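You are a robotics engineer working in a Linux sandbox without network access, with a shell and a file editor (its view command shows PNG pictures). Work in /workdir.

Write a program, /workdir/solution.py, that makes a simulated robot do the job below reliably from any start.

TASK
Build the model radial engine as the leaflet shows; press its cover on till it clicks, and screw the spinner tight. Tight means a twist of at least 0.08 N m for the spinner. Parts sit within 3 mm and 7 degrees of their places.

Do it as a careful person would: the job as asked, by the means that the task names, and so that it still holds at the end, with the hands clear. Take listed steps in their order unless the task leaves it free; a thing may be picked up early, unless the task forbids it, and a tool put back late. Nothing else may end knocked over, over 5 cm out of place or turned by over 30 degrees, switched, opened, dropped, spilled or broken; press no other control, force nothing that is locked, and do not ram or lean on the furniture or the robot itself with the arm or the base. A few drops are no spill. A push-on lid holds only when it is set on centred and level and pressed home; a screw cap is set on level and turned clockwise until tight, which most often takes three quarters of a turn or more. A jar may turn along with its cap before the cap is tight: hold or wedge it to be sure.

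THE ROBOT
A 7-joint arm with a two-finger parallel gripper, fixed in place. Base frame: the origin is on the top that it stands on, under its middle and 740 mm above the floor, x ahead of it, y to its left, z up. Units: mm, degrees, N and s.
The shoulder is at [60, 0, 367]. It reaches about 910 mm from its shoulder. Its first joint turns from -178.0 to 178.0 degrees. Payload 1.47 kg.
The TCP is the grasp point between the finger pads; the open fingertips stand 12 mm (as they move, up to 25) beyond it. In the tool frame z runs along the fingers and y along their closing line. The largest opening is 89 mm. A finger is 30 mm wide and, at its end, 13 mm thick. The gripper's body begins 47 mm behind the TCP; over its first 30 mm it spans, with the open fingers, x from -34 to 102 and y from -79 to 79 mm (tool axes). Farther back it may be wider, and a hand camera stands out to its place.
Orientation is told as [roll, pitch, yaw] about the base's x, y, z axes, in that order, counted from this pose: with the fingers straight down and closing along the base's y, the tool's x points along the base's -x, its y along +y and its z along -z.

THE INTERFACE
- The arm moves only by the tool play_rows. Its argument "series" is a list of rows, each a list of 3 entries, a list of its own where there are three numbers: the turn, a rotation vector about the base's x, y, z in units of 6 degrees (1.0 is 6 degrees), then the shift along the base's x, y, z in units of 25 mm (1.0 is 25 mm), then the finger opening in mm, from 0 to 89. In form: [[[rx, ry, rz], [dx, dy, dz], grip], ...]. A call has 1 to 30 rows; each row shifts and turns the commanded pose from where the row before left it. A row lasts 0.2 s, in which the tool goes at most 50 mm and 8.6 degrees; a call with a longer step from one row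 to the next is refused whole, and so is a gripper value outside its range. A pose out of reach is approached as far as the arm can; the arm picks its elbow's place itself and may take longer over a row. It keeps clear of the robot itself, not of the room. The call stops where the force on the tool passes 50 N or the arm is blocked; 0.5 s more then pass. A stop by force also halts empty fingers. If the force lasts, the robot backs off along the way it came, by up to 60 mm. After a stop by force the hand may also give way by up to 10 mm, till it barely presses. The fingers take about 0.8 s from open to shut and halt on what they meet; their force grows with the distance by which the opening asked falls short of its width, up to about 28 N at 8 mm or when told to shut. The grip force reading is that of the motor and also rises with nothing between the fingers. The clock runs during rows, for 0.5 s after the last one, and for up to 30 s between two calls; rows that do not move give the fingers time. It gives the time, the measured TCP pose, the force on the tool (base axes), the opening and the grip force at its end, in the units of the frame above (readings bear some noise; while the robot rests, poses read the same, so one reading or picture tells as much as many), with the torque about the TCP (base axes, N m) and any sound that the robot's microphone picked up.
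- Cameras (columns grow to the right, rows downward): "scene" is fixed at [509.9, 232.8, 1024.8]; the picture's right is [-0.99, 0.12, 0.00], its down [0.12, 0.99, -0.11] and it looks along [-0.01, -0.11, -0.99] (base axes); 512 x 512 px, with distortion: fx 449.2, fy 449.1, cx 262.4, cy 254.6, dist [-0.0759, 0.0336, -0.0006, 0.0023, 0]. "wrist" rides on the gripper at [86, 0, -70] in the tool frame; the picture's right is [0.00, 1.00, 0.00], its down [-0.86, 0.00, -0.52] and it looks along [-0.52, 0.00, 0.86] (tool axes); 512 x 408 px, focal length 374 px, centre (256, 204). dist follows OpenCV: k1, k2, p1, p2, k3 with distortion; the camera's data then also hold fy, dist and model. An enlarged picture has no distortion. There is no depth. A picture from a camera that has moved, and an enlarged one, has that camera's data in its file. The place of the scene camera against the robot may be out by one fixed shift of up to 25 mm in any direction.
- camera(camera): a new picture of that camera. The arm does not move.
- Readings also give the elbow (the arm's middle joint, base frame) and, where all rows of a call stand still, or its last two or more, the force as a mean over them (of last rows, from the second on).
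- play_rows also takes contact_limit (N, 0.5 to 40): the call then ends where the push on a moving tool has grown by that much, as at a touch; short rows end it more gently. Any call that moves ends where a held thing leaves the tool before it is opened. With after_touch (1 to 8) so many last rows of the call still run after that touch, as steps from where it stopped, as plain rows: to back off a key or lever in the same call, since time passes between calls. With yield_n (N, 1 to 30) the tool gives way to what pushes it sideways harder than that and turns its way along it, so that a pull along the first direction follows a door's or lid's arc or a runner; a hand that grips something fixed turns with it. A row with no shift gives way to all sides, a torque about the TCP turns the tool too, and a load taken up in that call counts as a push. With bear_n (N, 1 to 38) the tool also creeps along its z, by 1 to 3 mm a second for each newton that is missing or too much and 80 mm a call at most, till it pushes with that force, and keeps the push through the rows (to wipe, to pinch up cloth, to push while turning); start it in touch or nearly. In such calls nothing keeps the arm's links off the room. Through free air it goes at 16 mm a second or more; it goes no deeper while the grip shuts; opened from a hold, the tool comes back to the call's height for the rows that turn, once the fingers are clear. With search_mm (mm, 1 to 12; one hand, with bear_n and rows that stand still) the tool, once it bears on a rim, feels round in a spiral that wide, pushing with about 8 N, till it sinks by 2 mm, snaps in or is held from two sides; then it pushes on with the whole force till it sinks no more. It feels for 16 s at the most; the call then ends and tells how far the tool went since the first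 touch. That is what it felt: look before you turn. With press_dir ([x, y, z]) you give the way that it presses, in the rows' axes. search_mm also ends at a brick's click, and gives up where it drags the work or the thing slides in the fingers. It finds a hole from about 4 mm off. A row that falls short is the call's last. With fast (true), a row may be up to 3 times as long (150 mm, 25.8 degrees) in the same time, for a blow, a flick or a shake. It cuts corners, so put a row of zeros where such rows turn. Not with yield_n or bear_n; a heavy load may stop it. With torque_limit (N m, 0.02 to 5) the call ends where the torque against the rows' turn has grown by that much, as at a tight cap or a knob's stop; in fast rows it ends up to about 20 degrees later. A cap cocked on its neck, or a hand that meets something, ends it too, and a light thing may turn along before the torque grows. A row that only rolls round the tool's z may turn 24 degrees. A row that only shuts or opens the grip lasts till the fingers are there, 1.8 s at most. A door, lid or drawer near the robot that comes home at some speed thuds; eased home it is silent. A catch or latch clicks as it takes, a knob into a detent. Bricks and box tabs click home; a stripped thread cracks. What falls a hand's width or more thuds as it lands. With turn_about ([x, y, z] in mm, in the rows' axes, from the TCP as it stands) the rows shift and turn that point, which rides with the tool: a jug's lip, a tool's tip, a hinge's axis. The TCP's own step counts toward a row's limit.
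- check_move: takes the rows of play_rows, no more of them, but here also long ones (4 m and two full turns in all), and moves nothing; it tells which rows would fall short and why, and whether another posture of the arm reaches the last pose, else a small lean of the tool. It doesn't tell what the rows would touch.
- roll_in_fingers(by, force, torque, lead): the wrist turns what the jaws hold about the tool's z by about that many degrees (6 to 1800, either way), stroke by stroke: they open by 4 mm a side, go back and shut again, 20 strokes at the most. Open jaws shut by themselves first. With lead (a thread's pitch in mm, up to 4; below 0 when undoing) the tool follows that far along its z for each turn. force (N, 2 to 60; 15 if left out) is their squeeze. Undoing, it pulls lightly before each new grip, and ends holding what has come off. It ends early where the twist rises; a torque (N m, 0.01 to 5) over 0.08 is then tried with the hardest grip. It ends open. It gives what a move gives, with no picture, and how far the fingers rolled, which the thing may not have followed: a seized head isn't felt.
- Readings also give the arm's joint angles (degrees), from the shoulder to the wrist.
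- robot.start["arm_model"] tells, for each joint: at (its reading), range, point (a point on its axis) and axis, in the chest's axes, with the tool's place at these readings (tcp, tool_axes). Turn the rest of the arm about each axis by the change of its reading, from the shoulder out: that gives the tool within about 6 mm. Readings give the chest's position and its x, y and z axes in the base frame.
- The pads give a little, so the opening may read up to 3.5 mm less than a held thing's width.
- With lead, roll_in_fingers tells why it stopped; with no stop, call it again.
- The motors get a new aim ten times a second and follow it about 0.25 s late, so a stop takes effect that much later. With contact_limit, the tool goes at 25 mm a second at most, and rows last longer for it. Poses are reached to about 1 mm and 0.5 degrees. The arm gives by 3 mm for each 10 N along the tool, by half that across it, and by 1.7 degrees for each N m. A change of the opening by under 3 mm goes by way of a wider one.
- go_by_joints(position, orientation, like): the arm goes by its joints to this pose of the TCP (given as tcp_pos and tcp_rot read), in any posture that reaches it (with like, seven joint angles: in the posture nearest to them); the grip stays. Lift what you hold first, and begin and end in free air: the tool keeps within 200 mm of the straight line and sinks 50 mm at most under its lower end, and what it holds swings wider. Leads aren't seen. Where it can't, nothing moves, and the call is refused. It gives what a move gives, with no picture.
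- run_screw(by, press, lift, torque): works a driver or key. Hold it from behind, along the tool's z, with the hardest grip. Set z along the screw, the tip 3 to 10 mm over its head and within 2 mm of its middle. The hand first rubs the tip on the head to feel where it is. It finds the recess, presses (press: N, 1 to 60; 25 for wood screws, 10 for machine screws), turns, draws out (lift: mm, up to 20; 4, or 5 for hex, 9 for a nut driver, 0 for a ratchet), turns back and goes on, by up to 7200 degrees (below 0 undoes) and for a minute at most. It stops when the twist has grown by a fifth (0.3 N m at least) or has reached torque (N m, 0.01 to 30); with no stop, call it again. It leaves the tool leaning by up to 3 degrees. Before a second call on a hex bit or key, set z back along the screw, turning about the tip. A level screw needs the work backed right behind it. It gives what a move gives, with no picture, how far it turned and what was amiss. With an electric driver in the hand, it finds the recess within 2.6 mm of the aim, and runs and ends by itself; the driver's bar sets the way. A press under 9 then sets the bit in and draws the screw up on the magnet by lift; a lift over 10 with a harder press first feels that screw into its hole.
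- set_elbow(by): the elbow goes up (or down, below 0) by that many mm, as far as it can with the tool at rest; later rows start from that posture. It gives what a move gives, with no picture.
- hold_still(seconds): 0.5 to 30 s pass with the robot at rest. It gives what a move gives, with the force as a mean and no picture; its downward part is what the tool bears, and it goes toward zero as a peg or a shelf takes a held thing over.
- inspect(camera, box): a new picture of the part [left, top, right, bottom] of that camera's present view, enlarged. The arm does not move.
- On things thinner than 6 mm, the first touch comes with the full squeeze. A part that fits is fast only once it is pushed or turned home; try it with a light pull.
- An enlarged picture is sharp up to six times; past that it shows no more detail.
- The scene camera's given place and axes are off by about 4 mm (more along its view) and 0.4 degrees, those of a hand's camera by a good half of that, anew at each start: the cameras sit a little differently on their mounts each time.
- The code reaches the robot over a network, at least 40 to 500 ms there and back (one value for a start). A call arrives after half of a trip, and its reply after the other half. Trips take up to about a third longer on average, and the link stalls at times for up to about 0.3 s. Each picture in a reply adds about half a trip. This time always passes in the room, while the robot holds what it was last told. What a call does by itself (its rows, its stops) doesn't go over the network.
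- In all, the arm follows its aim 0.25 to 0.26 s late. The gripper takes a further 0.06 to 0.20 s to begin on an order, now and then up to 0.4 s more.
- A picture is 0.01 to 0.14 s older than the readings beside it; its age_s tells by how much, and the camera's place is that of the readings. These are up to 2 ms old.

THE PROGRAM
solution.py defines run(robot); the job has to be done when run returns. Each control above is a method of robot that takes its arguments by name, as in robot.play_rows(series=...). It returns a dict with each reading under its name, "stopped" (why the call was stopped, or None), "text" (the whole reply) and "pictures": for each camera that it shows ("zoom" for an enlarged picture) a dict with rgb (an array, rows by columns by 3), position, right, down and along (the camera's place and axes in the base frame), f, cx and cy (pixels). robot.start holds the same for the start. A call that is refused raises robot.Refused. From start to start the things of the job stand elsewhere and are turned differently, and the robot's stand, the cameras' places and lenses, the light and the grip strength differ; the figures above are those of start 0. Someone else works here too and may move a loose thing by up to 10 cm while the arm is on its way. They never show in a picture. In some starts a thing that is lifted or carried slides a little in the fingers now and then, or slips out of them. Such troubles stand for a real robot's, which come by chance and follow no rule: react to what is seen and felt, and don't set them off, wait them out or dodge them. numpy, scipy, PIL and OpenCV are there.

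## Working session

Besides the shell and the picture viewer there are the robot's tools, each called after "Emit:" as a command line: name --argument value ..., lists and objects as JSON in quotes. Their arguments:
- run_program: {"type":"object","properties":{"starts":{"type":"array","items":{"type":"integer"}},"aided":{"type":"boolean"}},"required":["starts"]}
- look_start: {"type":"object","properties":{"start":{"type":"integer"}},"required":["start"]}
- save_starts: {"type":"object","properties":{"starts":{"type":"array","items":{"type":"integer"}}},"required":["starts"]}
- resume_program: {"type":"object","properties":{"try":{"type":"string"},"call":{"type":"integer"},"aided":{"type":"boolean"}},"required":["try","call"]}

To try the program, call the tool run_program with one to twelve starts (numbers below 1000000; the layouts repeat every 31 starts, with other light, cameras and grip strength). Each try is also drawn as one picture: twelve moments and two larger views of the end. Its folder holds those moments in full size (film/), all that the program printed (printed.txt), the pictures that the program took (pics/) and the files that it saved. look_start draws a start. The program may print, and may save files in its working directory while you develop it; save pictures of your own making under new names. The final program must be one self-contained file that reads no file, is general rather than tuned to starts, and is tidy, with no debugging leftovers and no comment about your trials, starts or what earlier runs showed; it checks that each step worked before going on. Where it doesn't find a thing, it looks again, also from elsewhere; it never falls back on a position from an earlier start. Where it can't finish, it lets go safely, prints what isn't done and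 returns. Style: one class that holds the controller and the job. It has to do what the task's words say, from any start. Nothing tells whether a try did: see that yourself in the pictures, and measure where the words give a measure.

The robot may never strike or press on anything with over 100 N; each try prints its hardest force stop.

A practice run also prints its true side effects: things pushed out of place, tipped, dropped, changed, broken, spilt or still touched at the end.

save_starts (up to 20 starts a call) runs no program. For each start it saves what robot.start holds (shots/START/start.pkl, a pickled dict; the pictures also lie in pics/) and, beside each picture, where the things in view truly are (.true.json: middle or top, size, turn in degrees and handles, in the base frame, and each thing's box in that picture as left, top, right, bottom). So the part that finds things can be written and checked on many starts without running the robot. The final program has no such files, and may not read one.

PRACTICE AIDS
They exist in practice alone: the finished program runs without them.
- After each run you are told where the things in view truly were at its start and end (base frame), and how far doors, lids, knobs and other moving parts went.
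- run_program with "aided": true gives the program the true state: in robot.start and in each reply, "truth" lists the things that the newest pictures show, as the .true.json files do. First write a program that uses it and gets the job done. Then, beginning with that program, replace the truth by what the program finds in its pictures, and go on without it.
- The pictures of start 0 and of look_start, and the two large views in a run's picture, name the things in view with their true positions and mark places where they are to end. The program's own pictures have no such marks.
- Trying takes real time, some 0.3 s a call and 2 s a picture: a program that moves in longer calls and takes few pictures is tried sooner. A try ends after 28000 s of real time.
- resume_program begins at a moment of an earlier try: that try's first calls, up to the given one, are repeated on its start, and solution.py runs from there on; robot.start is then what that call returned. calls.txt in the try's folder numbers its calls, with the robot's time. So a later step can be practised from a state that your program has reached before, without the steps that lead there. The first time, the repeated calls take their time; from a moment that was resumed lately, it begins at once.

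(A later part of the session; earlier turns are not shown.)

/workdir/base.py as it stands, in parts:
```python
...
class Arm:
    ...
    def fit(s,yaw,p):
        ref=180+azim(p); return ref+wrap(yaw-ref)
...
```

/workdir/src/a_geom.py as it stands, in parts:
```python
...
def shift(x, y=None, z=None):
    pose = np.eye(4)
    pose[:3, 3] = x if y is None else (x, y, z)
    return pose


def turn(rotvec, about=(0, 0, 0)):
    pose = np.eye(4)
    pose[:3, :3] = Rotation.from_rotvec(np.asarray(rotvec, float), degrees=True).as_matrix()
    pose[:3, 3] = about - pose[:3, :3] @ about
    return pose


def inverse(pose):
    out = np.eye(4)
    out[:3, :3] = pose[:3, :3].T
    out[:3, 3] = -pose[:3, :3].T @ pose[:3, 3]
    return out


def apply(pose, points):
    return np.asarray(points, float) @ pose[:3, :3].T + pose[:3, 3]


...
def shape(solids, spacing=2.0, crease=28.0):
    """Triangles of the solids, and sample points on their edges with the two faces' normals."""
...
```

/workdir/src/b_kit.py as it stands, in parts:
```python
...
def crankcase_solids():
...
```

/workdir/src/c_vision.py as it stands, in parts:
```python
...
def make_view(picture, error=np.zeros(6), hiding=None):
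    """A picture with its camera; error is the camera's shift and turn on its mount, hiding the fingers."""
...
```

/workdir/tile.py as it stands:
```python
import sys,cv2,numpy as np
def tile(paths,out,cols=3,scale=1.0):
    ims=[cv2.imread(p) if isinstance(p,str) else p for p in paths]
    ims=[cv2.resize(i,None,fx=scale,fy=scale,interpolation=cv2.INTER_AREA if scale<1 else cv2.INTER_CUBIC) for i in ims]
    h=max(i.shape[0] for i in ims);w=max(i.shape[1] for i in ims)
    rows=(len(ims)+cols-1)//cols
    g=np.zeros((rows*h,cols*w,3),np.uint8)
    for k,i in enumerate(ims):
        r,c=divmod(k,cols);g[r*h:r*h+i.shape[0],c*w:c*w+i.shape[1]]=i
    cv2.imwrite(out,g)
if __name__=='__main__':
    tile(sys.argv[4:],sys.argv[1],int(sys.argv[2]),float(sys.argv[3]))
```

View /workdir/start0/pics/000_scene.png

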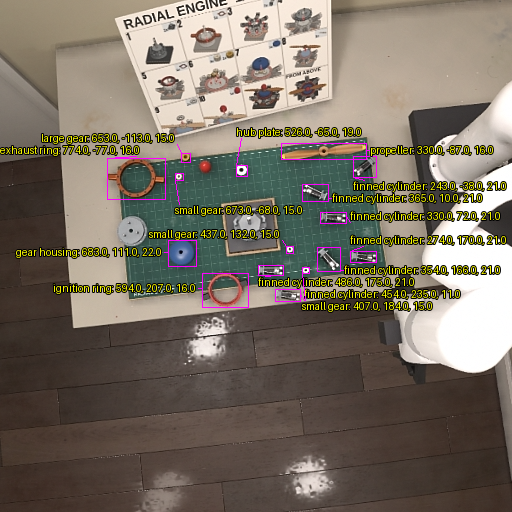

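```bash
cd /workdir && cat m2.py t1.py; python3 tile.py /tmp/a.png 4 0.85 $(for i in 0 1 2 3 4 5 6 7 8 9 10 11 12 13 14 15; do ls shots/$i/pics/*scene.png; done); python3 -c "
import pickle,json,glob
s=pickle.load(open('shots/0/start.pkl','rb'))
print(s.keys()); print(s['arm_model']); print({k:(v if k!='rgb' else v.shape) for k,v in s['pictures']['scene'].items()});print({k:(v if k!='rgb' else v.shape) for k,v in s['pictures']['wrist'].items()})
print(open(glob.glob('shots/0/pics/*scene*.true.json')[0]).read()[:1500])
"
```

```text
from dev import *
import inspect,sys
L=pickle.load(open('runs/007_start7/log.pkl','rb'))
err=np.array([-0.48,0.99,0.79,0.22,0.06,0.14])
def cyl(ft=3.3,fw=9,fh=20,fb=1.0,nw=6,nz=18,nz0=2,x1=10.4,x2=12.7,w=11,h=20,br=9.8,bz=10,x3=46,r0=47,r1=55,ry0=2,ry1=9.4,rz0=10,rz1=22,rb=1.0,ra=4.2,rc=6,rz=20.5,rr=.7,x4=36.5):
    S=[convex([(x,s*y,z) for s in(1,-1) for z,b in((0,fb),(fb,0),(fh,0)) for x,y in((0,fw-b),(ft,fw-b))]),block((ft,x1),(-nw,nw),(nz0,nz)),block((x1,x2),(-w,w),(0,h)),
       rod((x2,0,bz),(x4,0,bz),br,32),rod((x4,0,bz),(x3,0,bz),br,32)]
    for s in(1,-1):
        S+=[block((r0,r1),(s*ry0,s*ry1),(rz0,rz1),rb),rod((x2,s*ra,rz),(r0,s*rc,rz),rr,8)]
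    return shape(S,1.5)
def exh(ri=37.2,ro=46,h=12,l1=68,lw=6.5,lh=12,lz=0,lb=1.2):
    return shape([lathe([(ri,0),(ro,0),(ro,h),(ri,h)],64)]+[block((s*(ro-2),s*l1),(-lw,lw),(lz,lh),lb) for s in(1,-1)],2.5)
def ign(r1=30.5,r2=33.6,ro=38,h=8.2,h1=1.2,l0=37.5,l1=54,lw=6.2,lh=11.5,lz=0,lb=.6):
    return shape([lathe([(r1,0),(ro,0),(ro,h),(r2,h),(r2,h1),(r1,h1)],64)]+[block((s*l0,s*l1),(-lw,lw),(lz,lh),lb) for s in(1,-1)],2.5)
def cover(ri=4.5,ro=34,h1=3,r2=29,h=10,pr=17.5,pa=2.2,pz=21,pb=.6):
    return shape([lathe([(ri,0),(ro,0),(ro,h1),(r2,h1),(r2,h),(ri,h)],64)]+[moved(shift(level(90+120*k)*pr),lathe([(0,h),(pa,h),(pa,pz-pb),(pa-pb,pz),(0,pz)],16)) for k in range(3)],2)
def housing(ri=4.5,ro=29,h1=12,r2=27.5,h2=16,r3=22,h3=19.5,r4=13,h4=22,h=23):
    return shape([lathe([(ri,0),(ro,0),(ro,h1),(r2,h2),(r3,h3),(r4,h4),(ri,h),],64)],2,40)
def spinner(r=12.7,r1=13,h1=14,r2=9.5,h2=22,r3=3,h3=28):
    return shape([lathe([(0,0),(r,0),(r1,h1),(r2,h2),(r3,h3),(0,h3+.1)],48)],1.5,60)
def hub(ri=4.5,ro=13,h=4):
    return shape([lathe([(ri,0),(ro,0),(ro,h),(ri,h)],48)],1.5)
def sg(ri=2.6,ro=6.8,h=10):
    return shape([lathe([(ri,0),(ro,0),(ro,h),(ri,h)],48)],1.5)
def lg(ri=4.5,ro=9.4,h=10):
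    return shape([lathe([(ri,0),(ro,0),(ro,h),(ri,h)],48)],1.5)
def prop(ri=4.5,ro=12,h=11,w0=6,w1=10,w2=11.5,w3=7,w4=2.5,x1=40,x2=62,x3=91,x4=100,t0=4.5,t1=4,t2=3,t3=1.5,t4=.5,z=5.5):
    S=[lathe([(ri,0),(ro,0),(ro,h),(ri,h)],48)]
    st=[(10,w0,t0),(x1,w1,t1),(x2,w2,t2),(x3,w3,t3),(x4,w4,t4)]
    for k in(0,180):
        for a,b in zip(st,st[1:]):
            S.append(moved(turn(Z*k),convex([(x,s*w,z+SG*s*t+e) for x,w,t in(a,b) for s in(1,-1) for e in(-.2,.2)])))
    return shape(S,2.5)
SG=1
P=dict(cyl=shift(362,111.6,10)@turn(Z*180),exh=shift(682,-31,10)@turn(Z*179),ign=shift(454.31,207.48,9.95)@turn(X*-11.8)@turn(Z*-52),cover=shift(754,148,10)@turn(Z*-2),housing=shift(670,163,10),spinner=shift(613,-114,10),hub=shift(476,-65,17),sg=shift(584,114,10),lg=shift(602,235,0),prop=shift(280,-87,10))
ims=[]
for n in sys.argv[1:]:
    f=globals()[n]; dims={k:float(v.default) for k,v in inspect.signature(f).parameters.items()}
    pics=[l['pic'] for l in L if l['tag'] in(n,n+'hub')]
    print(n)
    dims,pose,_=fit_dims(f,dims,P[n],pics,err,free_pose=range(6) if n=='ign' else (0,1,5),sigmas=(1,.6,.4,.25,.15,.1) if n not in("cyl","ign") else (.4,.3,.2,.15,.1),fixed=("lb","rb","rr"))
    m=f(**dims); ims+=[draw(m,pose,make_view(p,err)) for p in pics][:3]
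tile(ims,'/tmp/a.png',3)
from dev import *
for i in range(16):
    p=pickle.load(open(f'shots/{i}/start.pkl','rb'))['pictures']['scene']
    t=time.time(); P,s=find_mat([make_view(p)]); hub=[x for x in json.load(open(f'shots/{i}/pics/000_scene.true.json'))['things'] if x['name']=='hub plate'][0]
    print(i,ps(P),round(s,2),apply(inverse(P),hub['centre']),round(time.time()-t,1))
L=pickle.load(open('runs/007_start7/log.pkl','rb'));err=np.array([-0.48,0.99,0.79,0.22,0.06,0.14])
def mat(x0=-140,x1=175,y0=-295,y1=295): return shape([block((x0,x1),(y0,y1),(-10,0))],3)
pics=[l['pic'] for l in L if l['tag'] in('ign','cover','spinner','housing')]+[l['pic'] for l in L if l['tag']=='prop']
import dev
pics=[p for p in pics if dev.find_edges(mat(),shift(470.39,69.57,10)@turn(Z*-90),make_view(p,err),3) is not None]
d,P,_=fit_dims(mat,dict(x0=-140,x1=175,y0=-295,y1=295),shift(470.39,69.57,10)@turn(Z*-90),pics,err,free_pose=(),sigmas=(2,1,.5,.3))
K=build_kit()
for k in K.values(): print(k.name,len(k.model.points),len(k.rough.points),len(k.model.triangles))
dict_keys(['stopped', 'text', 't', 'tcp_pos', 'tcp_rot', 'ft_force', 'wrist_torque', 'width', 'gripper_force', 'joint angles', 'elbow', 'chest position', 'chest axes', 'pictures', 'arm_model'])
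{'at': [45.75, -14.02, 7.11, 138.31, 2.06, 55.61, -128.51], 'range': [[-175.0, 175.0], [-116.0, 118.0], [-175.0, 175.0], [-3.0, 181.0], [-175.0, 175.0], [-95.0, 178.0], [-175.0, 175.0]], 'point': [[60.0, 0.0, 0.0], [60.0, 0.0, 0.0], [10.5, -50.8, 284.3], [41.1, -10.1, 296.9], [242.2, 247.0, 167.5], [242.2, 247.0, 167.5], [289.5, 306.5, 70.5]], 'axis': [[0.0, 0.0, 1.0], [-0.7163, 0.6978, 0.0], [-0.169, -0.1735, 0.9702], [-0.7946, 0.6064, -0.03], [0.514, 0.6457, -0.5647], [-0.7825, 0.6227, -0.0003], [0.0003, 0.0, -1.0]], 'slides': [False, False, False, False, False, False, False], 'tcp': [289.6, 306.5, -79.3], 'tool_axes': [[-1.0, 0.0, -0.0003], [0.0, 1.0, 0.0], [0.0003, 0.0, -1.0]]}
{'position': array([ 509.9,  232.8, 1024.8]), 'right': array([-0.993,  0.118,  0.   ]), 'down': array([ 0.1173,  0.9873, -0.1068]), 'along': array([-0.0126, -0.106 , -0.9943]), 'f': 449.2, 'cx': 262.4, 'cy': 254.6, 'fy': 449.1, 'dist': array([-0.0759,  0.0336, -0.0006,  0.0023,  0.    ]), 'model': 'radial', 'age_s': 0.028, 'rgb': (512, 512, 3)}
{'position': array([203.1, 306.4, 357.7]), 'right': array([ 8.e-04,  1.e+00, -3.e-04]), 'down': array([ 8.558e-01, -5.000e-04,  5.172e-01]), 'along': array([ 5.172e-01, -7.000e-04, -8.558e-01]), 'f': 373.7, 'cx': 256.0, 'cy': 204.0, 'age_s': 0.028, 'rgb': (408, 512, 3)}
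{"time_s": 0.0, "things": [{"name": "exhaust ring", "centre": [774.0, -77.0, 16.0], "size": [136.0, 92.0, 12.0], "yaw": 169.0, "tilt": 0, "foot_top_z": [10.0, 22.0], "box": [107, 158, 165, 199]}, {"name": "finned cylinder", "centre": [486.0, 175.0, 21.0], "size": [55.0, 22.0, 22.0], "yaw": 170.0, "tilt": 0, "foot_top_z": [10.0, 32.0], "box": [258, 265, 283, 275]}, {"name": "finned cylinder", "centre": [243.0, -38.0, 21.0], "size": [55.0, 22.0, 22.0], "yaw": 33.0, "tilt": 0, "foot_top_z": [10.0, 32.0], "box": [353, 156, 376, 177]}, {"name": "finned cylinder", "centre": [454.0, 235.0, 11.0], "size": [55.0, 22.0, 22.0], "yaw": 164.0, "tilt": 0, "foot_top_z": [0.0, 22.0], "box": [275, 289, 300, 301]}, {"name": "finned cylinder", "centre": [354.0, 166.0, 21.0], "size": [55.0, 22.0, 22.0], "yaw": 123.0, "tilt": 0, "foot_top_z": [10.0, 32.0], "box": [317, 247, 340, 271]}, {"name": "finned cylinder", "centre": [365.0, 10.0, 21.0], "size": [55.0, 22.0, 22.0], "yaw": -29.0, "tilt": 0, "foot_top_z": [10.0, 32.0], "box": [302, 184, 328, 201]}, {"name": "finned cylinder", "centre": [330.0, 72.0, 21.0], "size": [55.0, 22.0, 22.0], "yaw": 167.0, "tilt": 0, "foot_top_z": [10.0, 32.0], "box": [320, 212, 346, 223]}, {"name": "finned cylinder", "centre": [274.0, 170.0, 21.0], "size": [55.0, 22.0, 22.0], "yaw": 166.0, "tilt": 0, "foot_top_z": [10.0, 32.0], "box": [350, 251, 376, 262]}, {"name": "ignition ring", "centre": [594.0, 207.0, 16.0], "size": [108.0, 76.0, 12.0], "yaw": -167.0, "tilt": 1
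```

View /tmp/a.png

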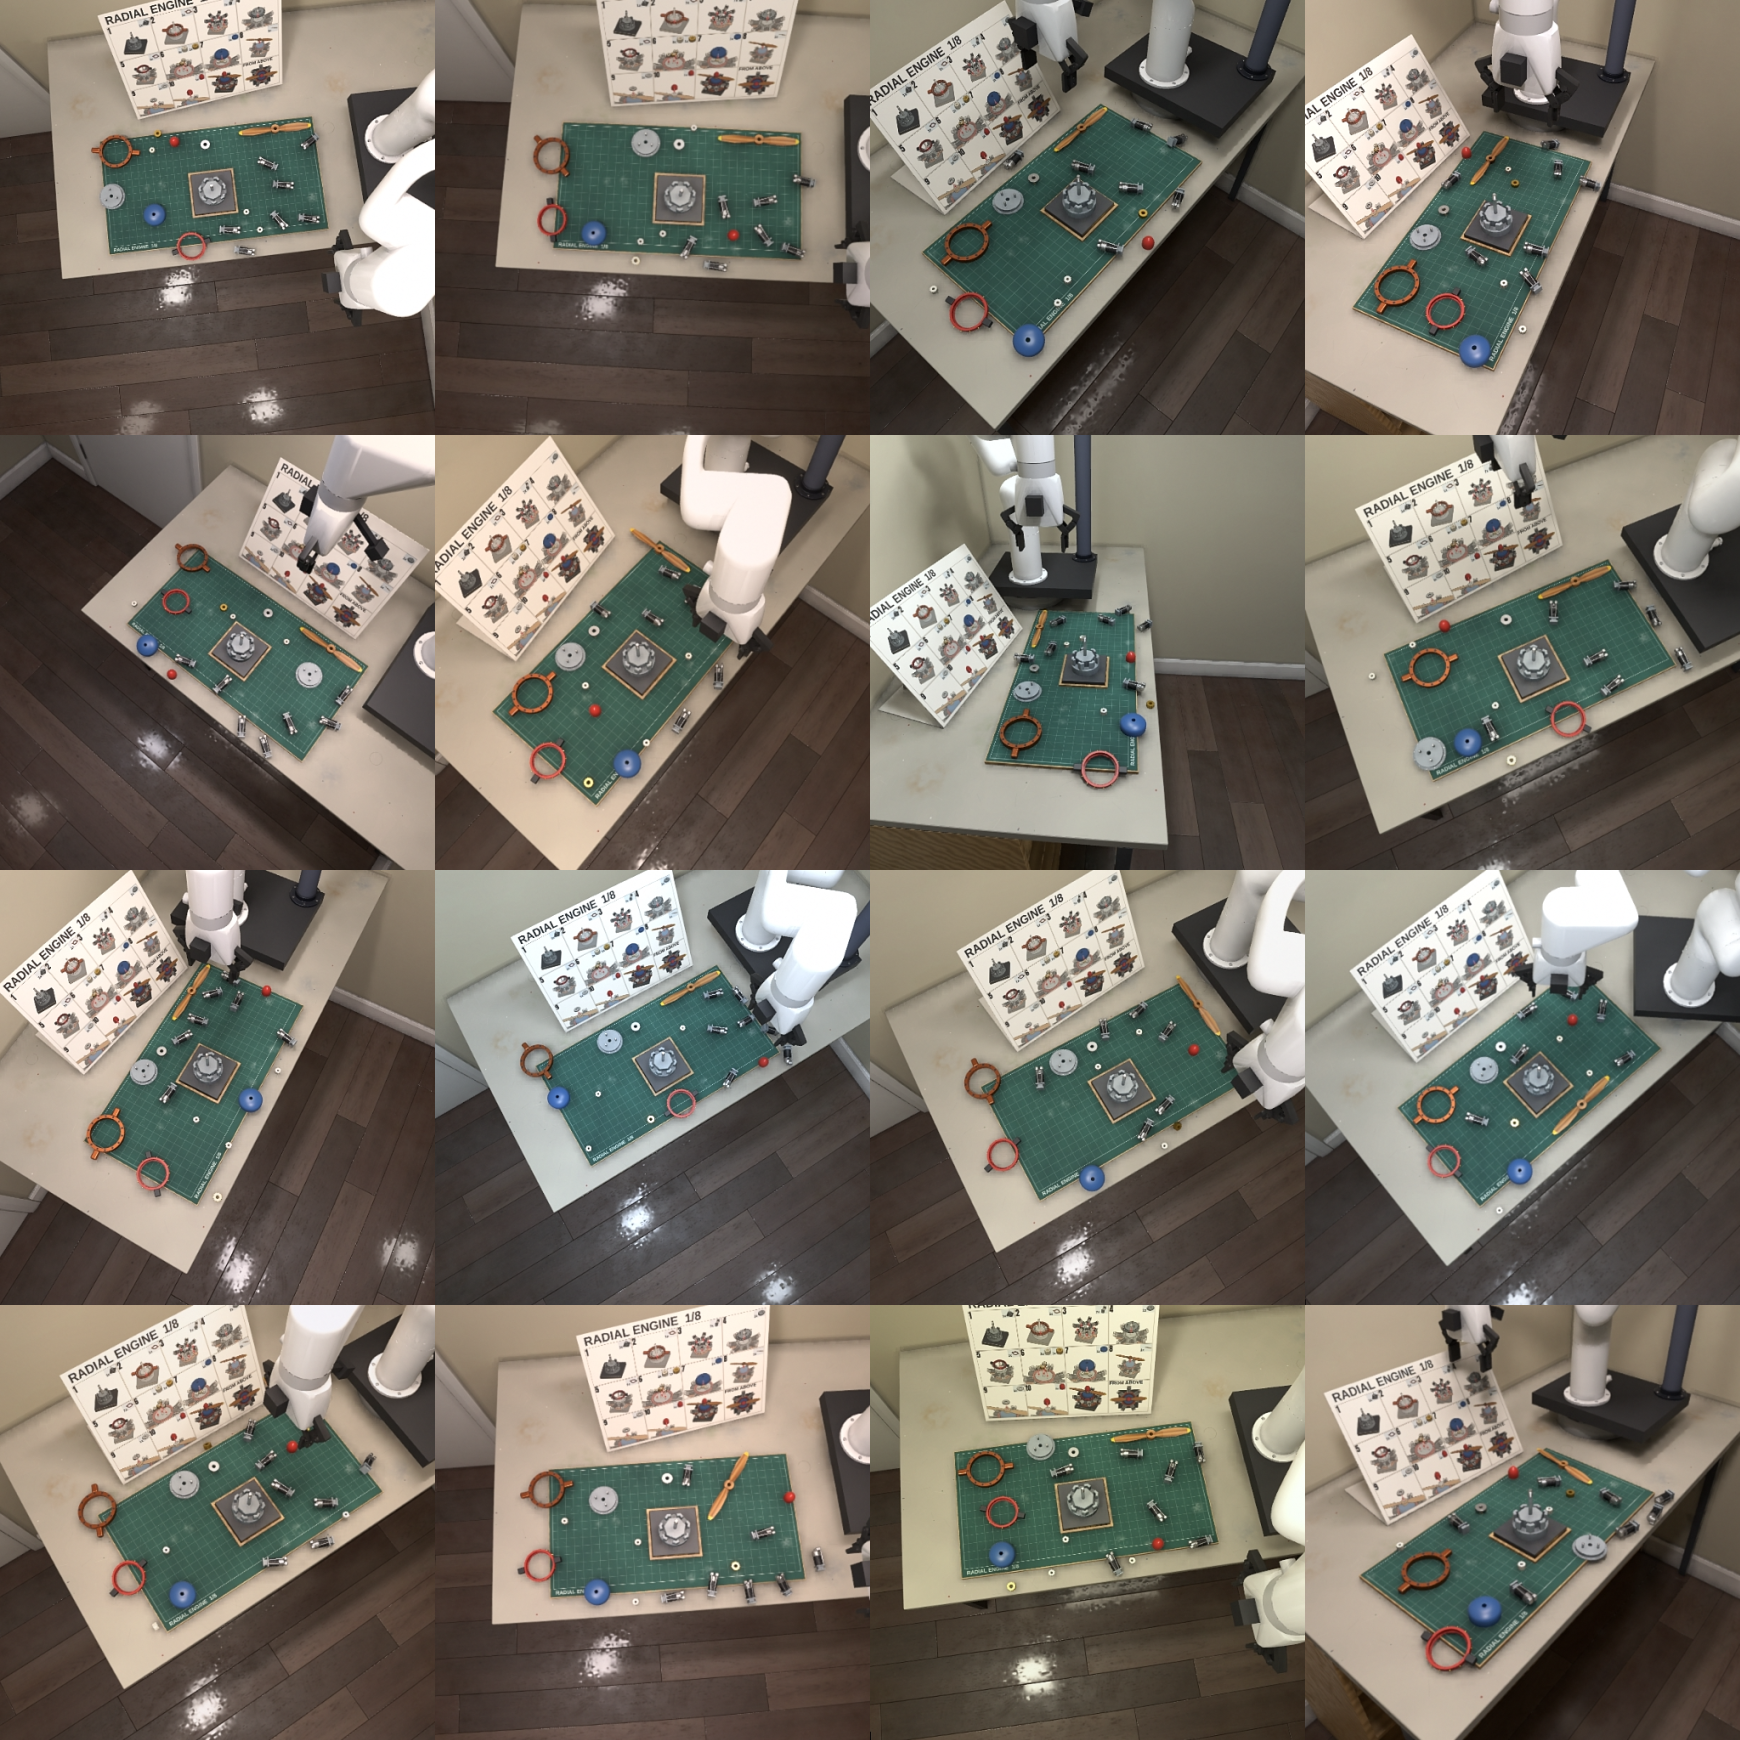

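```bash
cd /workdir && python3 - <<'E'
from dev import *
L=pickle.load(open('runs/007_start7/log.pkl','rb'))
seen={}
for l in L: seen.setdefault(l['tag'],[]).append(l['pic']['rgb'][:,:,::-1].copy())
tile([v[min(1,len(v)-1)] for v in seen.values()],'/tmp/b.png',4,0.9)
print({k:len(v) for k,v in seen.items()})
E
```

```text
{'case': 9, 'casewide': 9, 'jit': 8, 'cyl': 5, 'ign': 4, 'exh': 4, 'cover': 4, 'housing': 4, 'spinner': 4, 'hub': 3, 'prop': 3, 'prophub': 2, 'sg': 3, 'lg': 3, 'fingers': 7}
```

View /tmp/b.png

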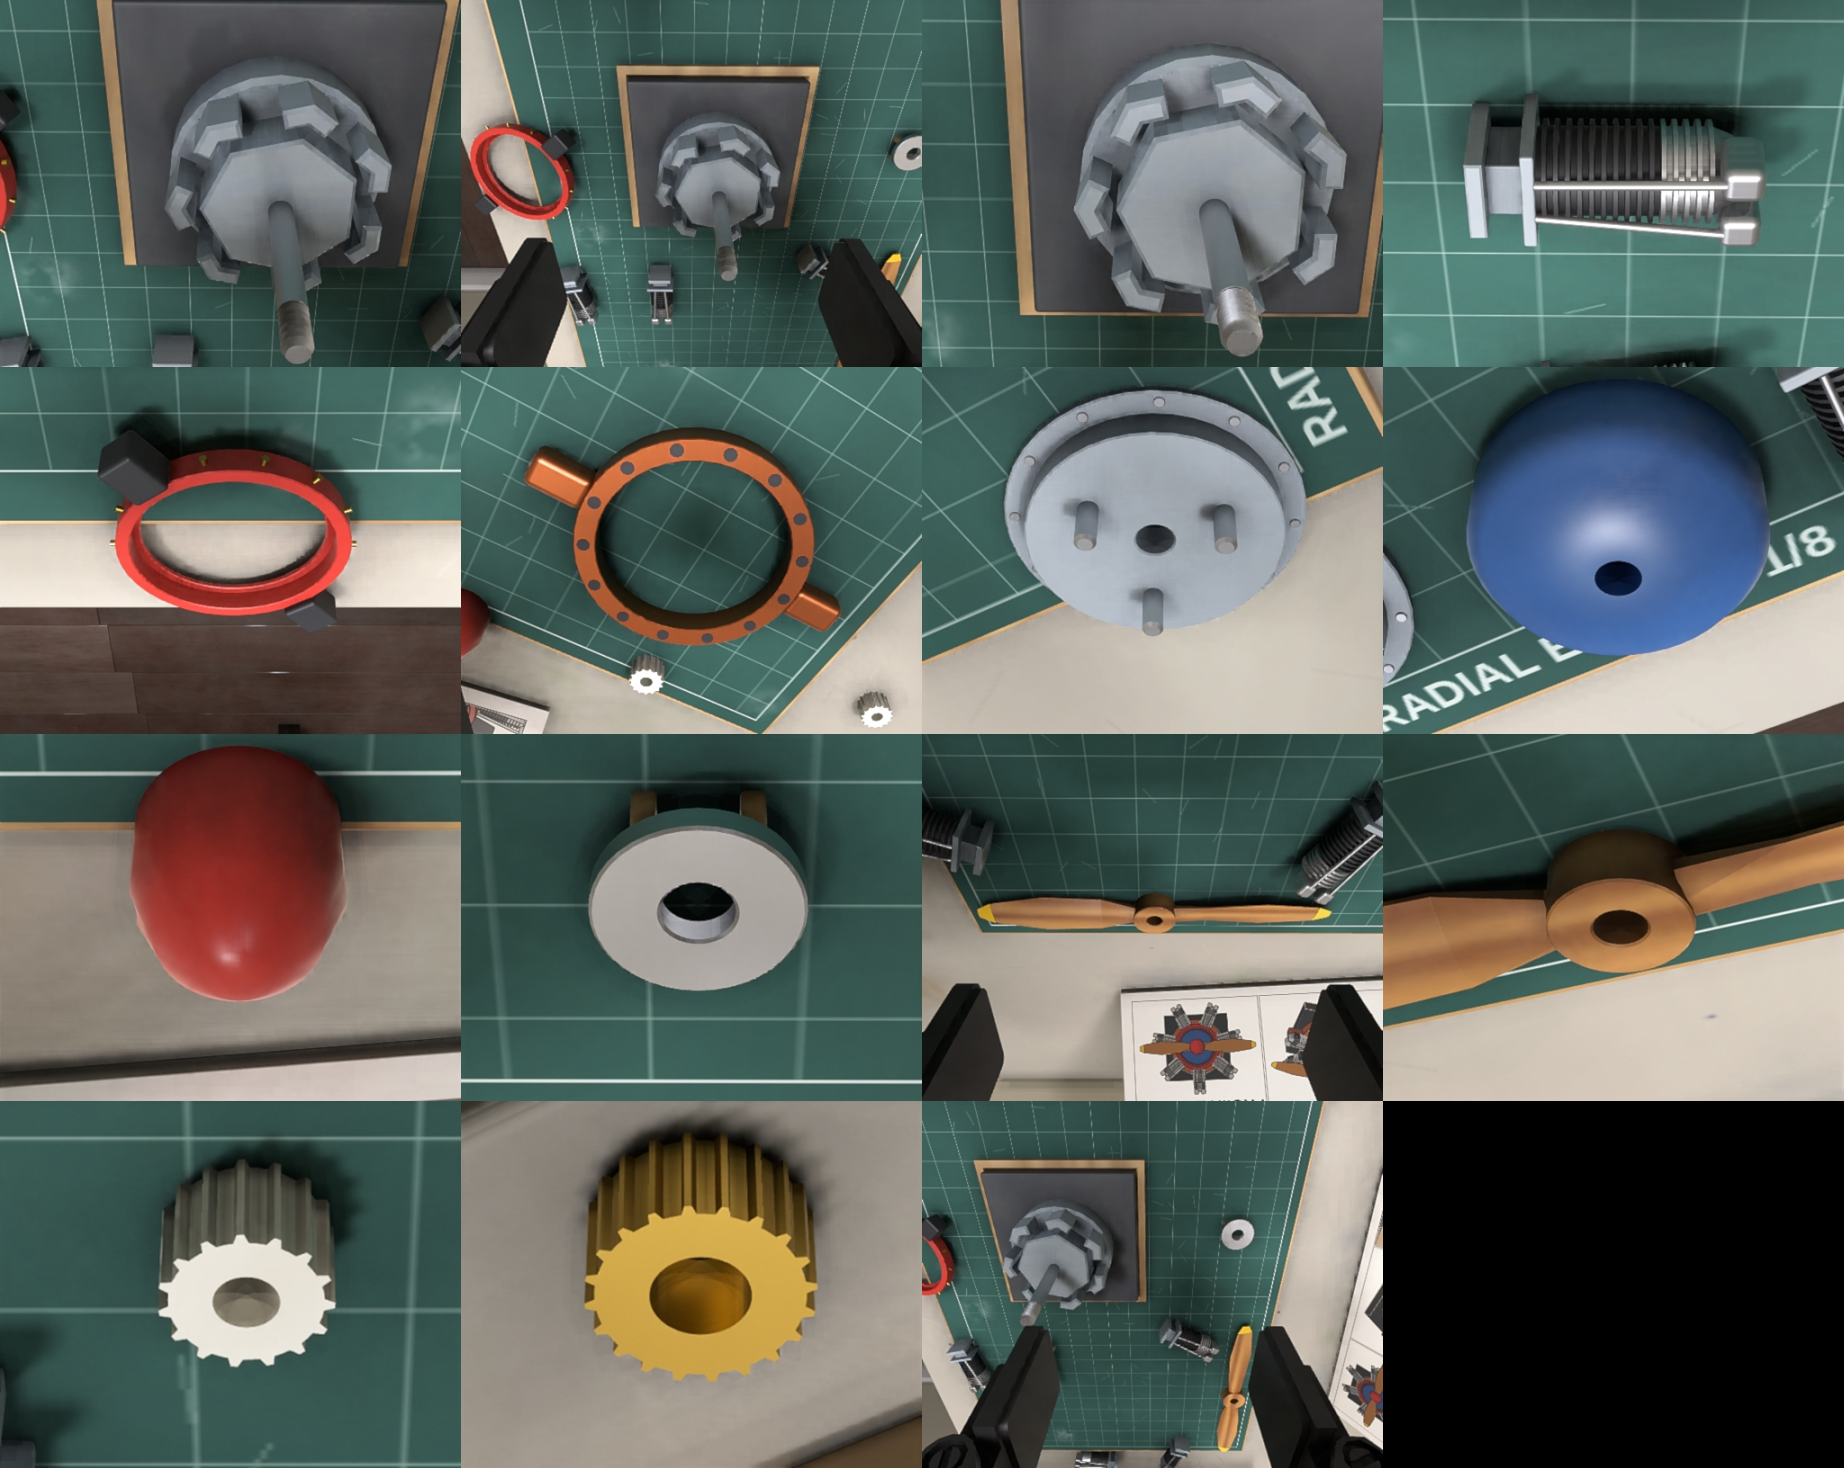

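```bash
cd /workdir && python3 - <<'E'
from dev import *
L=pickle.load(open('runs/007_start7/log.pkl','rb'))
for l in L[:2]: print(l['tag'],{k:(v if k!='rgb' else v.shape) for k,v in l['pic'].items()})
for i in range(16):
    s=pickle.load(open(f'shots/{i}/start.pkl','rb'))
    w=s['pictures']['wrist']
    H=np.eye(4); H[:3,:3]=Rotation.from_euler('xyz',s['tcp_rot'],degrees=True).as_matrix()@np.diag([-1,1,-1]); H[:3,3]=s['tcp_pos']
    print(i,s['chest position'],s['tcp_pos'],s['tcp_rot'],s['joint angles'],w['f'],w['cx'],w['cy'],apply(inverse(H),w['position']),(w['along']@H[:3,:3]).round(3), 'dist' in w, s['pictures']['scene']['rgb'].shape)
E
ls runs/007_start7/film | head; cat runs/007_start7/calls.txt | tail -5
```

```text
case {'position': array([475.1,  85.7, 285.8]), 'right': array([-0.  , -1.  ,  0.01]), 'down': array([-1.,  0.,  0.]), 'along': array([-0.  , -0.01, -1.  ]), 'f': 781.8, 'cx': 259.1, 'cy': 211.3, 'age_s': 0.046, 'rgb': (408, 512, 3)}
casewide {'position': array([475.1,  85.7, 285.8]), 'right': array([-0.  , -1.  ,  0.01]), 'down': array([-1.,  0.,  0.]), 'along': array([-0.  , -0.01, -1.  ]), 'f': 373.7, 'cx': 256.0, 'cy': 204.0, 'age_s': 0.048, 'rgb': (408, 512, 3)}
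0 [0.2, -0.0, 367.1] [289.7, 306.6, 287.5] [0.0, 0.0, 0.0] [45.8, -14.0, 7.1, 138.3, 2.1, 55.6, -128.5] 373.7 256.0 204.0 [ 86.6  -0.2 -70.2] [-0.52 -0.    0.86] False (512, 512, 3)
1 [0.2, 0.2, 367.0] [233.6, 286.4, 285.0] [0.0, 0.0, 0.0] [51.7, -23.8, 6.7, 147.1, 3.2, 56.6, -123.9] 373.7 256.0 204.0 [ 85.4   0.  -70.5] [-0.52 -0.    0.86] False (512, 512, 3)
2 [0.1, 0.0, 366.9] [442.4, -17.2, 322.9] [0.0, 0.0, 0.0] [72.9, -42.3, -62.4, 131.8, -38.1, 74.9, -150.3] 373.7 256.0 204.0 [ 85.7   0.1 -70.3] [-0.52 -0.    0.86] False (512, 512, 3)
3 [0.2, -0.0, 367.0] [457.9, 134.8, 353.2] [0.0, 0.0, 0.0] [97.4, -32.3, -66.0, 122.0, -30.4, 74.7, -136.0] 373.7 256.0 204.0 [ 86.1  -0.3 -70.2] [-0.52 -0.    0.86] False (512, 512, 3)
4 [0.2, -0.1, 367.1] [416.1, 116.2, 358.2] [0.0, 0.0, 0.0] [70.2, -28.5, -44.2, 130.5, -20.5, 71.9, -143.7] 373.7 256.0 204.0 [ 85.8   0.9 -70.4] [-0.52 -0.    0.86] False (512, 512, 3)
5 [-0.0, 0.2, 366.9] [461.1, 269.1, 285.4] [0.0, 0.0, 0.0] [13.2, 5.4, 21.2, 118.1, -2.3, 56.9, -144.4] 373.7 256.0 204.0 [ 85.8  -0.1 -70.3] [-0.52 -0.    0.86] False (512, 512, 3)
6 [0.0, -0.1, 367.0] [371.7, 123.6, 338.9] [0.0, 0.0, 0.0] [67.1, -35.2, -38.2, 139.6, -22.2, 70.8, -138.1] 373.7 256.0 204.0 [ 85.2   0.2 -70.2] [-0.52 -0.    0.86] False (512, 512, 3)
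7 [-0.1, -0.1, 367.0] [409.8, -154.3, 355.7] [0.0, 0.0, 0.0] [-45.3, -19.0, 19.2, 130.3, 6.6, 67.9, 150.4] 373.7 256.0 204.0 [ 85.2   0.  -70.2] [-0.52 -0.    0.86] False (512, 512, 3)
8 [-0.0, 0.0, 367.1] [340.4, 118.8, 265.5] [0.0, 0.0, 0.0] [56.7, -33.8, -32.6, 153.7, -20.8, 57.5, -139.8] 373.7 256.0 204.0 [ 85.1   0.1 -70.3] [-0.52  0.    0.86] False (512, 512, 3)
9 [0.0, 0.0, 367.0] [270.0, 265.1, 264.1] [0.0, 0.0, 0.0] [44.2, -21.2, 7.2, 148.8, 3.3, 52.3, -131.1] 373.7 256.0 204.0 [ 85.9  -0.6 -70.4] [-0.52 -0.    0.86] False (512, 512, 3)
10 [-0.0, -0.1, 367.0] [348.2, 345.5, 320.6] [0.0, 0.0, 0.0] [42.5, -3.3, 7.5, 121.7, 0.5, 61.6, -130.2] 373.7 256.0 204.0 [ 86.   -0.5 -70.5] [-0.52  0.    0.86] False (512, 512, 3)
11 [-0.2, -0.0, 366.9] [195.5, -325.6, 282.0] [0.0, 0.0, 0.0] [-72.6, -19.7, 5.0, 144.4, 2.0, 55.2, 110.9] 373.7 256.0 204.0 [ 85.3   0.  -70.2] [-0.52  0.    0.86] False (512, 512, 3)
12 [-0.0, -0.1, 367.1] [432.7, 45.7, 311.8] [0.0, 0.0, 0.0] [80.6, -42.4, -61.9, 134.4, -38.4, 73.1, -140.6] 373.7 256.0 204.0 [ 86.3   0.2 -70.3] [-0.52  0.    0.85] False (512, 512, 3)
13 [0.0, -0.0, 367.0] [246.3, 338.6, 337.7] [0.0, 0.0, 0.0] [52.8, -16.4, 7.7, 131.9, 2.4, 64.4, -120.9] 373.7 256.0 204.0 [ 85.1  -0.1 -70.2] [-0.52  0.    0.85] False (512, 512, 3)
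14 [-0.2, -0.1, 367.0] [297.2, 377.7, 313.8] [0.0, 0.0, 0.0] [51.4, -3.6, 6.4, 123.2, 0.5, 60.4, -122.5] 373.7 256.0 204.0 [ 85.4   0.7 -70.4] [-0.52 -0.    0.86] False (512, 512, 3)
15 [0.0, 0.1, 367.0] [372.2, -121.8, 268.2] [0.0, 0.0, 0.0] [-57.4, -26.7, 34.7, 148.3, 18.0, 55.6, 143.9] 373.7 256.0 204.0 [ 85.2   0.5 -70.3] [-0.52 -0.    0.86] False (512, 512, 3)
00_0s.png
01_23s.png
02_45s.png
03_79s.png
04_103s.png
05_124s.png
06_160s.png
07_192s.png
08_245s.png
09_305s.png
227 415.4 s camera
228 417.9 s play_rows
229 418.3 s camera
230 420.8 s go_by_joints
231 421.9 s go_by_joints
```

```bash
cd /workdir && python3 - <<'E'
from dev import *
L=pickle.load(open('runs/007_start7/log.pkl','rb'))
A=np.array([l['R'].T@(l['pic']['position']-l['p']) for l in L]); print(A.mean(0),A.std(0))
A=np.array([l['R'].T@(l['pic']['along']) for l in L]); print(A.mean(0)*1000,A.std(0)*1000)
E
sed -i 's/MAT_X, MAT_Y = .*/MAT_X, MAT_Y = (-134.7, 176.2), (-298.0, 298.3)/' src/b_kit.py; head -c 1500 runs/007_start7/printed.txt; python3 tile.py /tmp/a.png 3 0.8 runs/007_start7/film/0[3-8]*
```

```text
[ 85.78   0.02 -70.25] [0.32 0.32 0.27]
[-517.2     0.93  855.87] [1.15 1.3  0.7 ]
short [334, 112, 21] 180 31
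short [754, 148, 21] 30 -25
short [670, 163, 22] 300 -10
t: 420.8
tcp_pos: [500.7, -0.2, 150.5]
tcp_rot: [0.0, -0.3, 179.8]
ft_force: [-0.3, 0.0, -0.3]
wrist_torque: [-0.02, -0.01, -0.01]
width: 0.0
gripper_force: 23.0
joint angles: [1.3, 12.3, -1.3, 134.6, 0.5, 33.4, -0.2]
elbow: [175.3, 0.4, 640.3]
chest position: [-0.1, -0.1, 367.0]
chest axes: [[1.0, 0.0, 0.0], [0.0, 1.0, 0.0], [0.0, 0.0, 1.0]] 2.900000000000034
t: 421.9
tcp_pos: [500.8, -0.0, 151.7]
tcp_rot: [0.0, -0.2, 179.8]
ft_force: [-0.3, -0.1, -0.4]
wrist_torque: [0.03, -0.04, 0.0]
width: 0.0
gripper_force: 22.8
joint angles: [1.4, 12.1, -1.4, 134.6, 0.6, 33.5, -0.3]
elbow: [174.6, 3.5, 644.4]
chest position: [-0.1, -0.1, 367.0]
chest axes: [[1.0, 0.0, 0.0], [0.0, 1.0, 0.0], [0.0, 0.0, 1.0]] 1.099999999999966
```

View /tmp/a.png

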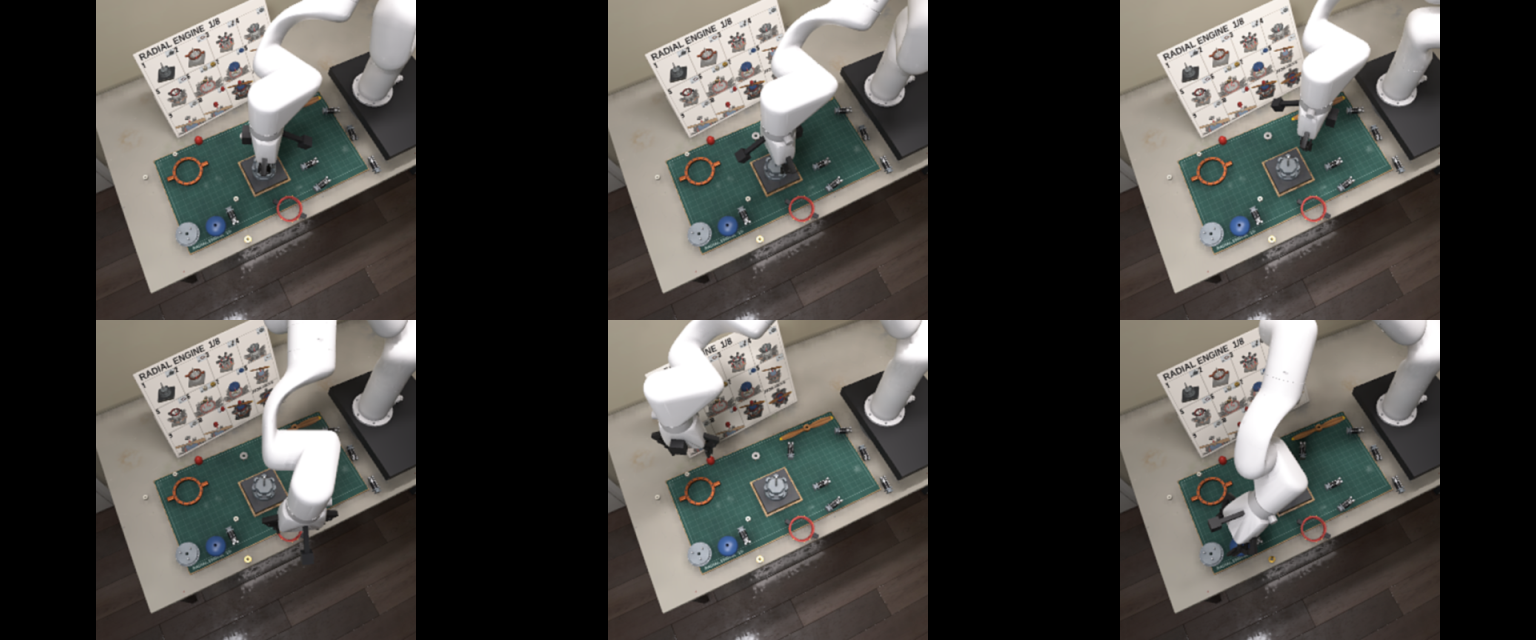

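```bash
cd /workdir && cat e1.py | head -30; python3 - <<'E'
from dev import *
L=pickle.load(open('runs/007_start7/log.pkl','rb'))
err=np.array([-0.48,0.99,0.79,0.22,0.06,0.14])
case=shape(crankcase_solids(),2.5); E=shift(470.39,69.57,10)@turn(Z*-90)
info=np.diag([0,0,1e4,1e4,1e4,0])
for l in L:
    if l['tag'] in('jit','case'):
        t=time.time(); v=make_view(l['pic'],err); P,m=fit(case,E,[v],prior=(E,info))
        print(l['tag'],P[:2,3]-E[:2,3],round(m,2),'cam-tcp',l['pic']['position']-l['p']-l['R']@[85.78,0,-70.25],l['p'],l['pic']['position'],round(time.time()-t,2))
E
```

```text
def run(robot):
    a=Arm(robot)
    a.move([450,0,300],180)
    def go(X,d,yaw,tilt):
        R=ori(yaw,tilt); p=np.array(X,float)-R@CAM_ALONG*d-R@CAM
        if abs(wrap(yaw-a.c[3]))>30 or np.linalg.norm(p-a.p)>100:
            a.move([a.c[0],a.c[1],190],None,0); a.move([p[0],p[1],190],yaw,0)
        a.move(p,yaw,tilt,rest=2)
        if np.linalg.norm(a.p-p)>4: print('short',X,yaw,tilt); a.sync()
    C=[476,85,55]
    for d,yaw,tilt in [(230,180,31),(200,180,0),(200,270,-10),(200,90,-10),(200,135,-25),(170,225,10),(320,120,20),(200,45,10),(200,330,10)]:
        go(C,d,yaw,tilt); a.zoom(C,60,'case'); a.pic('casewide')
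    go(C,200,180,10)
    for i in range(8):
        a.move(a.c[:3]+[0.6*(-1)**i,0,0],None,10,rest=1); a.zoom(C,50,'jit')
    for n,X,h,ys in [('cyl',[334,112,21],35,[(180,31),(90,-10),(135,-25),(270,0),(330,-10)]),('ign',[454,209,15],60,[(180,31),(90,-10),(250,0),(170,-25)]),('exh',[682,-31,16],72,[(180,31),(300,0),(60,-10),(120,-20)]),('cover',[754,148,21],42,[(60,5),(330,-10),(30,-25),(180,45)]),('housing',[670,163,22],36,[(180,31),(60,-10),(30,-28),(300,-10)]),('spinner',[613,-114,24],22,[(180,31),(270,-10),(300,-28),(220,-10)]),('hub',[476,-65,19],22,[(180,31),(270,-10),(200,-25)]),('prop',[280,-87,16],105,[(270,25),(270,-20),(190,0)]),('prophub',[280,-87,16],30,[(190,0),(250,-20)]),('sg',[584,114,15],16,[(180,31),(90,-10),(30,-20)]),('lg',[602,235,5],16,[(180,31),(240,-10),(300,-20)])]:
        for yaw,tilt in ys:
            go(X,230,yaw,tilt); a.zoom(X,h,n)
    for g in [89,70,50,30,20,10,0]:
        a.move([500,0,200],180,g=g,rest=5); a.pic('fingers')
    t=a.r['t']; a.note(robot.go_by_joints(position=[500,0,150],orientation=[0,0,180],like=[0,0,0,130,0,40,0])); print(a.r['text'],a.r['t']-t)
    t=a.r['t']; a.note(robot.go_by_joints(position=[500,0,151],orientation=[0,0,180],like=[0,0,0,130,0,40,0])); print(a.r['text'],a.r['t']-t)
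    dump()
case [0.1  0.03] 0.57 cam-tcp [ 0.47  0.27 -0.03] [437.1  85.  181.5] [475.1  85.7 285.8] 0.09
case [-0.18  0.04] 0.48 cam-tcp [-0.08 -0.2   0.25] [492.6  85.4 156.5] [578.3  85.5 227. ] 0.08
case [ 0.36 -0.28] 0.47 cam-tcp [ 0.63 -0.19  0.18] [474.5 120.  152.3] [475.3 216.3 207.1] 0.06
case [ 0.02 -0.09] 0.48 cam-tcp [ 0.45 -0.02  0.14] [475.   49.1 152.3] [475.4 -47.5 206.9] 0.06
case [ 0.08 -0.19] 0.46 cam-tcp [ 0.11  0.01 -0.03] [516.1  44.4 140.7] [592.3 -31.5 167.9] 0.09
case [-0.15  0.11] 0.44 cam-tcp [-0.04  0.03  0.02] [468.2  77.7 130.7] [519.  129.1 214.8] 0.08
case [0.02 0.03] 0.56 cam-tcp [ 0.71  0.13 -0.25] [476.9  81.8 274.1] [506.2  33.1 369.2] 0.09
case [-0.2   0.09] 0.49 cam-tcp [ 0.5  -0.07  0.15] [475.2  87.5 158.1] [424.4  36.3 242.2] 0.08
case [ 0.11 -0.11] 0.49 cam-tcp [ 0.49 -0.34 -0.18] [476.3  86.8 158.4] [414.2 122.6 242.3] 0.1
jit [-0.13 -0.11] 0.52 cam-tcp [ 0.19 -0.03  0.  ] [475.5  87.4 158.5] [548.4  88.  242.2] 0.09
jit [-0.09 -0.11] 0.52 cam-tcp [ 0.19 -0.03 -0.1 ] [475.5  87.4 158.5] [548.4  88.  242.1] 0.1
jit [-0.15  0.01] 0.52 cam-tcp [0.19 0.07 0.1 ] [476.3  87.  158.4] [549.2  87.7 242.2] 0.09
jit [-0.17 -0.05] 0.51 cam-tcp [ 0.29 -0.25  0.1 ] [475.8  87.2 158.4] [548.8  87.7 242.2] 0.1
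jit [-0.11  0.04] 0.52 cam-tcp [0.19 0.07 0.  ] [475.9  87.1 158.4] [548.8  87.8 242.1] 0.1
jit [-0.15  0.03] 0.52 cam-tcp [0.19 0.07 0.2 ] [475.9  87.1 158.3] [548.8  87.8 242.2] 0.13
jit [-0.15  0.04] 0.52 cam-tcp [0.19 0.07 0.2 ] [475.9  87.1 158.3] [548.8  87.8 242.2] 0.11
jit [-0.14  0.05] 0.52 cam-tcp [0.19 0.07 0.1 ] [475.9  87.1 158.4] [548.8  87.8 242.2] 0.09
```

```bash
cd /workdir && df -h . | tail -1; ls runs/007_start7/pics | head -8; cat runs/007_start7/pics/$(ls runs/007_start7/pics | grep json | sed -n 4p) | head -c 1200; du -sh runs/007_start7; head -12 runs/007_start7/calls.txt
```

```text
/dev/vda        252G  1.5G   80G   2% /
000_scene.json
000_scene.png
000_wrist.json
000_wrist.png
007_zoom.json
007_zoom.png
008_wrist.json
008_wrist.png
{"position": [475.1, 85.7, 285.8], "right": [-0.0009, -1.0, 0.0069], "down": [-1.0, 0.0009, 0.0035], "along": [-0.0035, -0.0069, -1.0], "f": 373.7, "cx": 256.0, "cy": 204.0, "age_s": 0.048}66M	runs/007_start7
1 5.4 s play_rows
2 6.9 s play_rows
3 8.7 s play_rows
4 10.9 s play_rows
5 11.3 s inspect
6 12.0 s camera
7 14.4 s play_rows
8 14.8 s inspect
9 15.5 s camera
10 16.8 s play_rows
11 20.2 s play_rows
12 21.9 s play_rows
```

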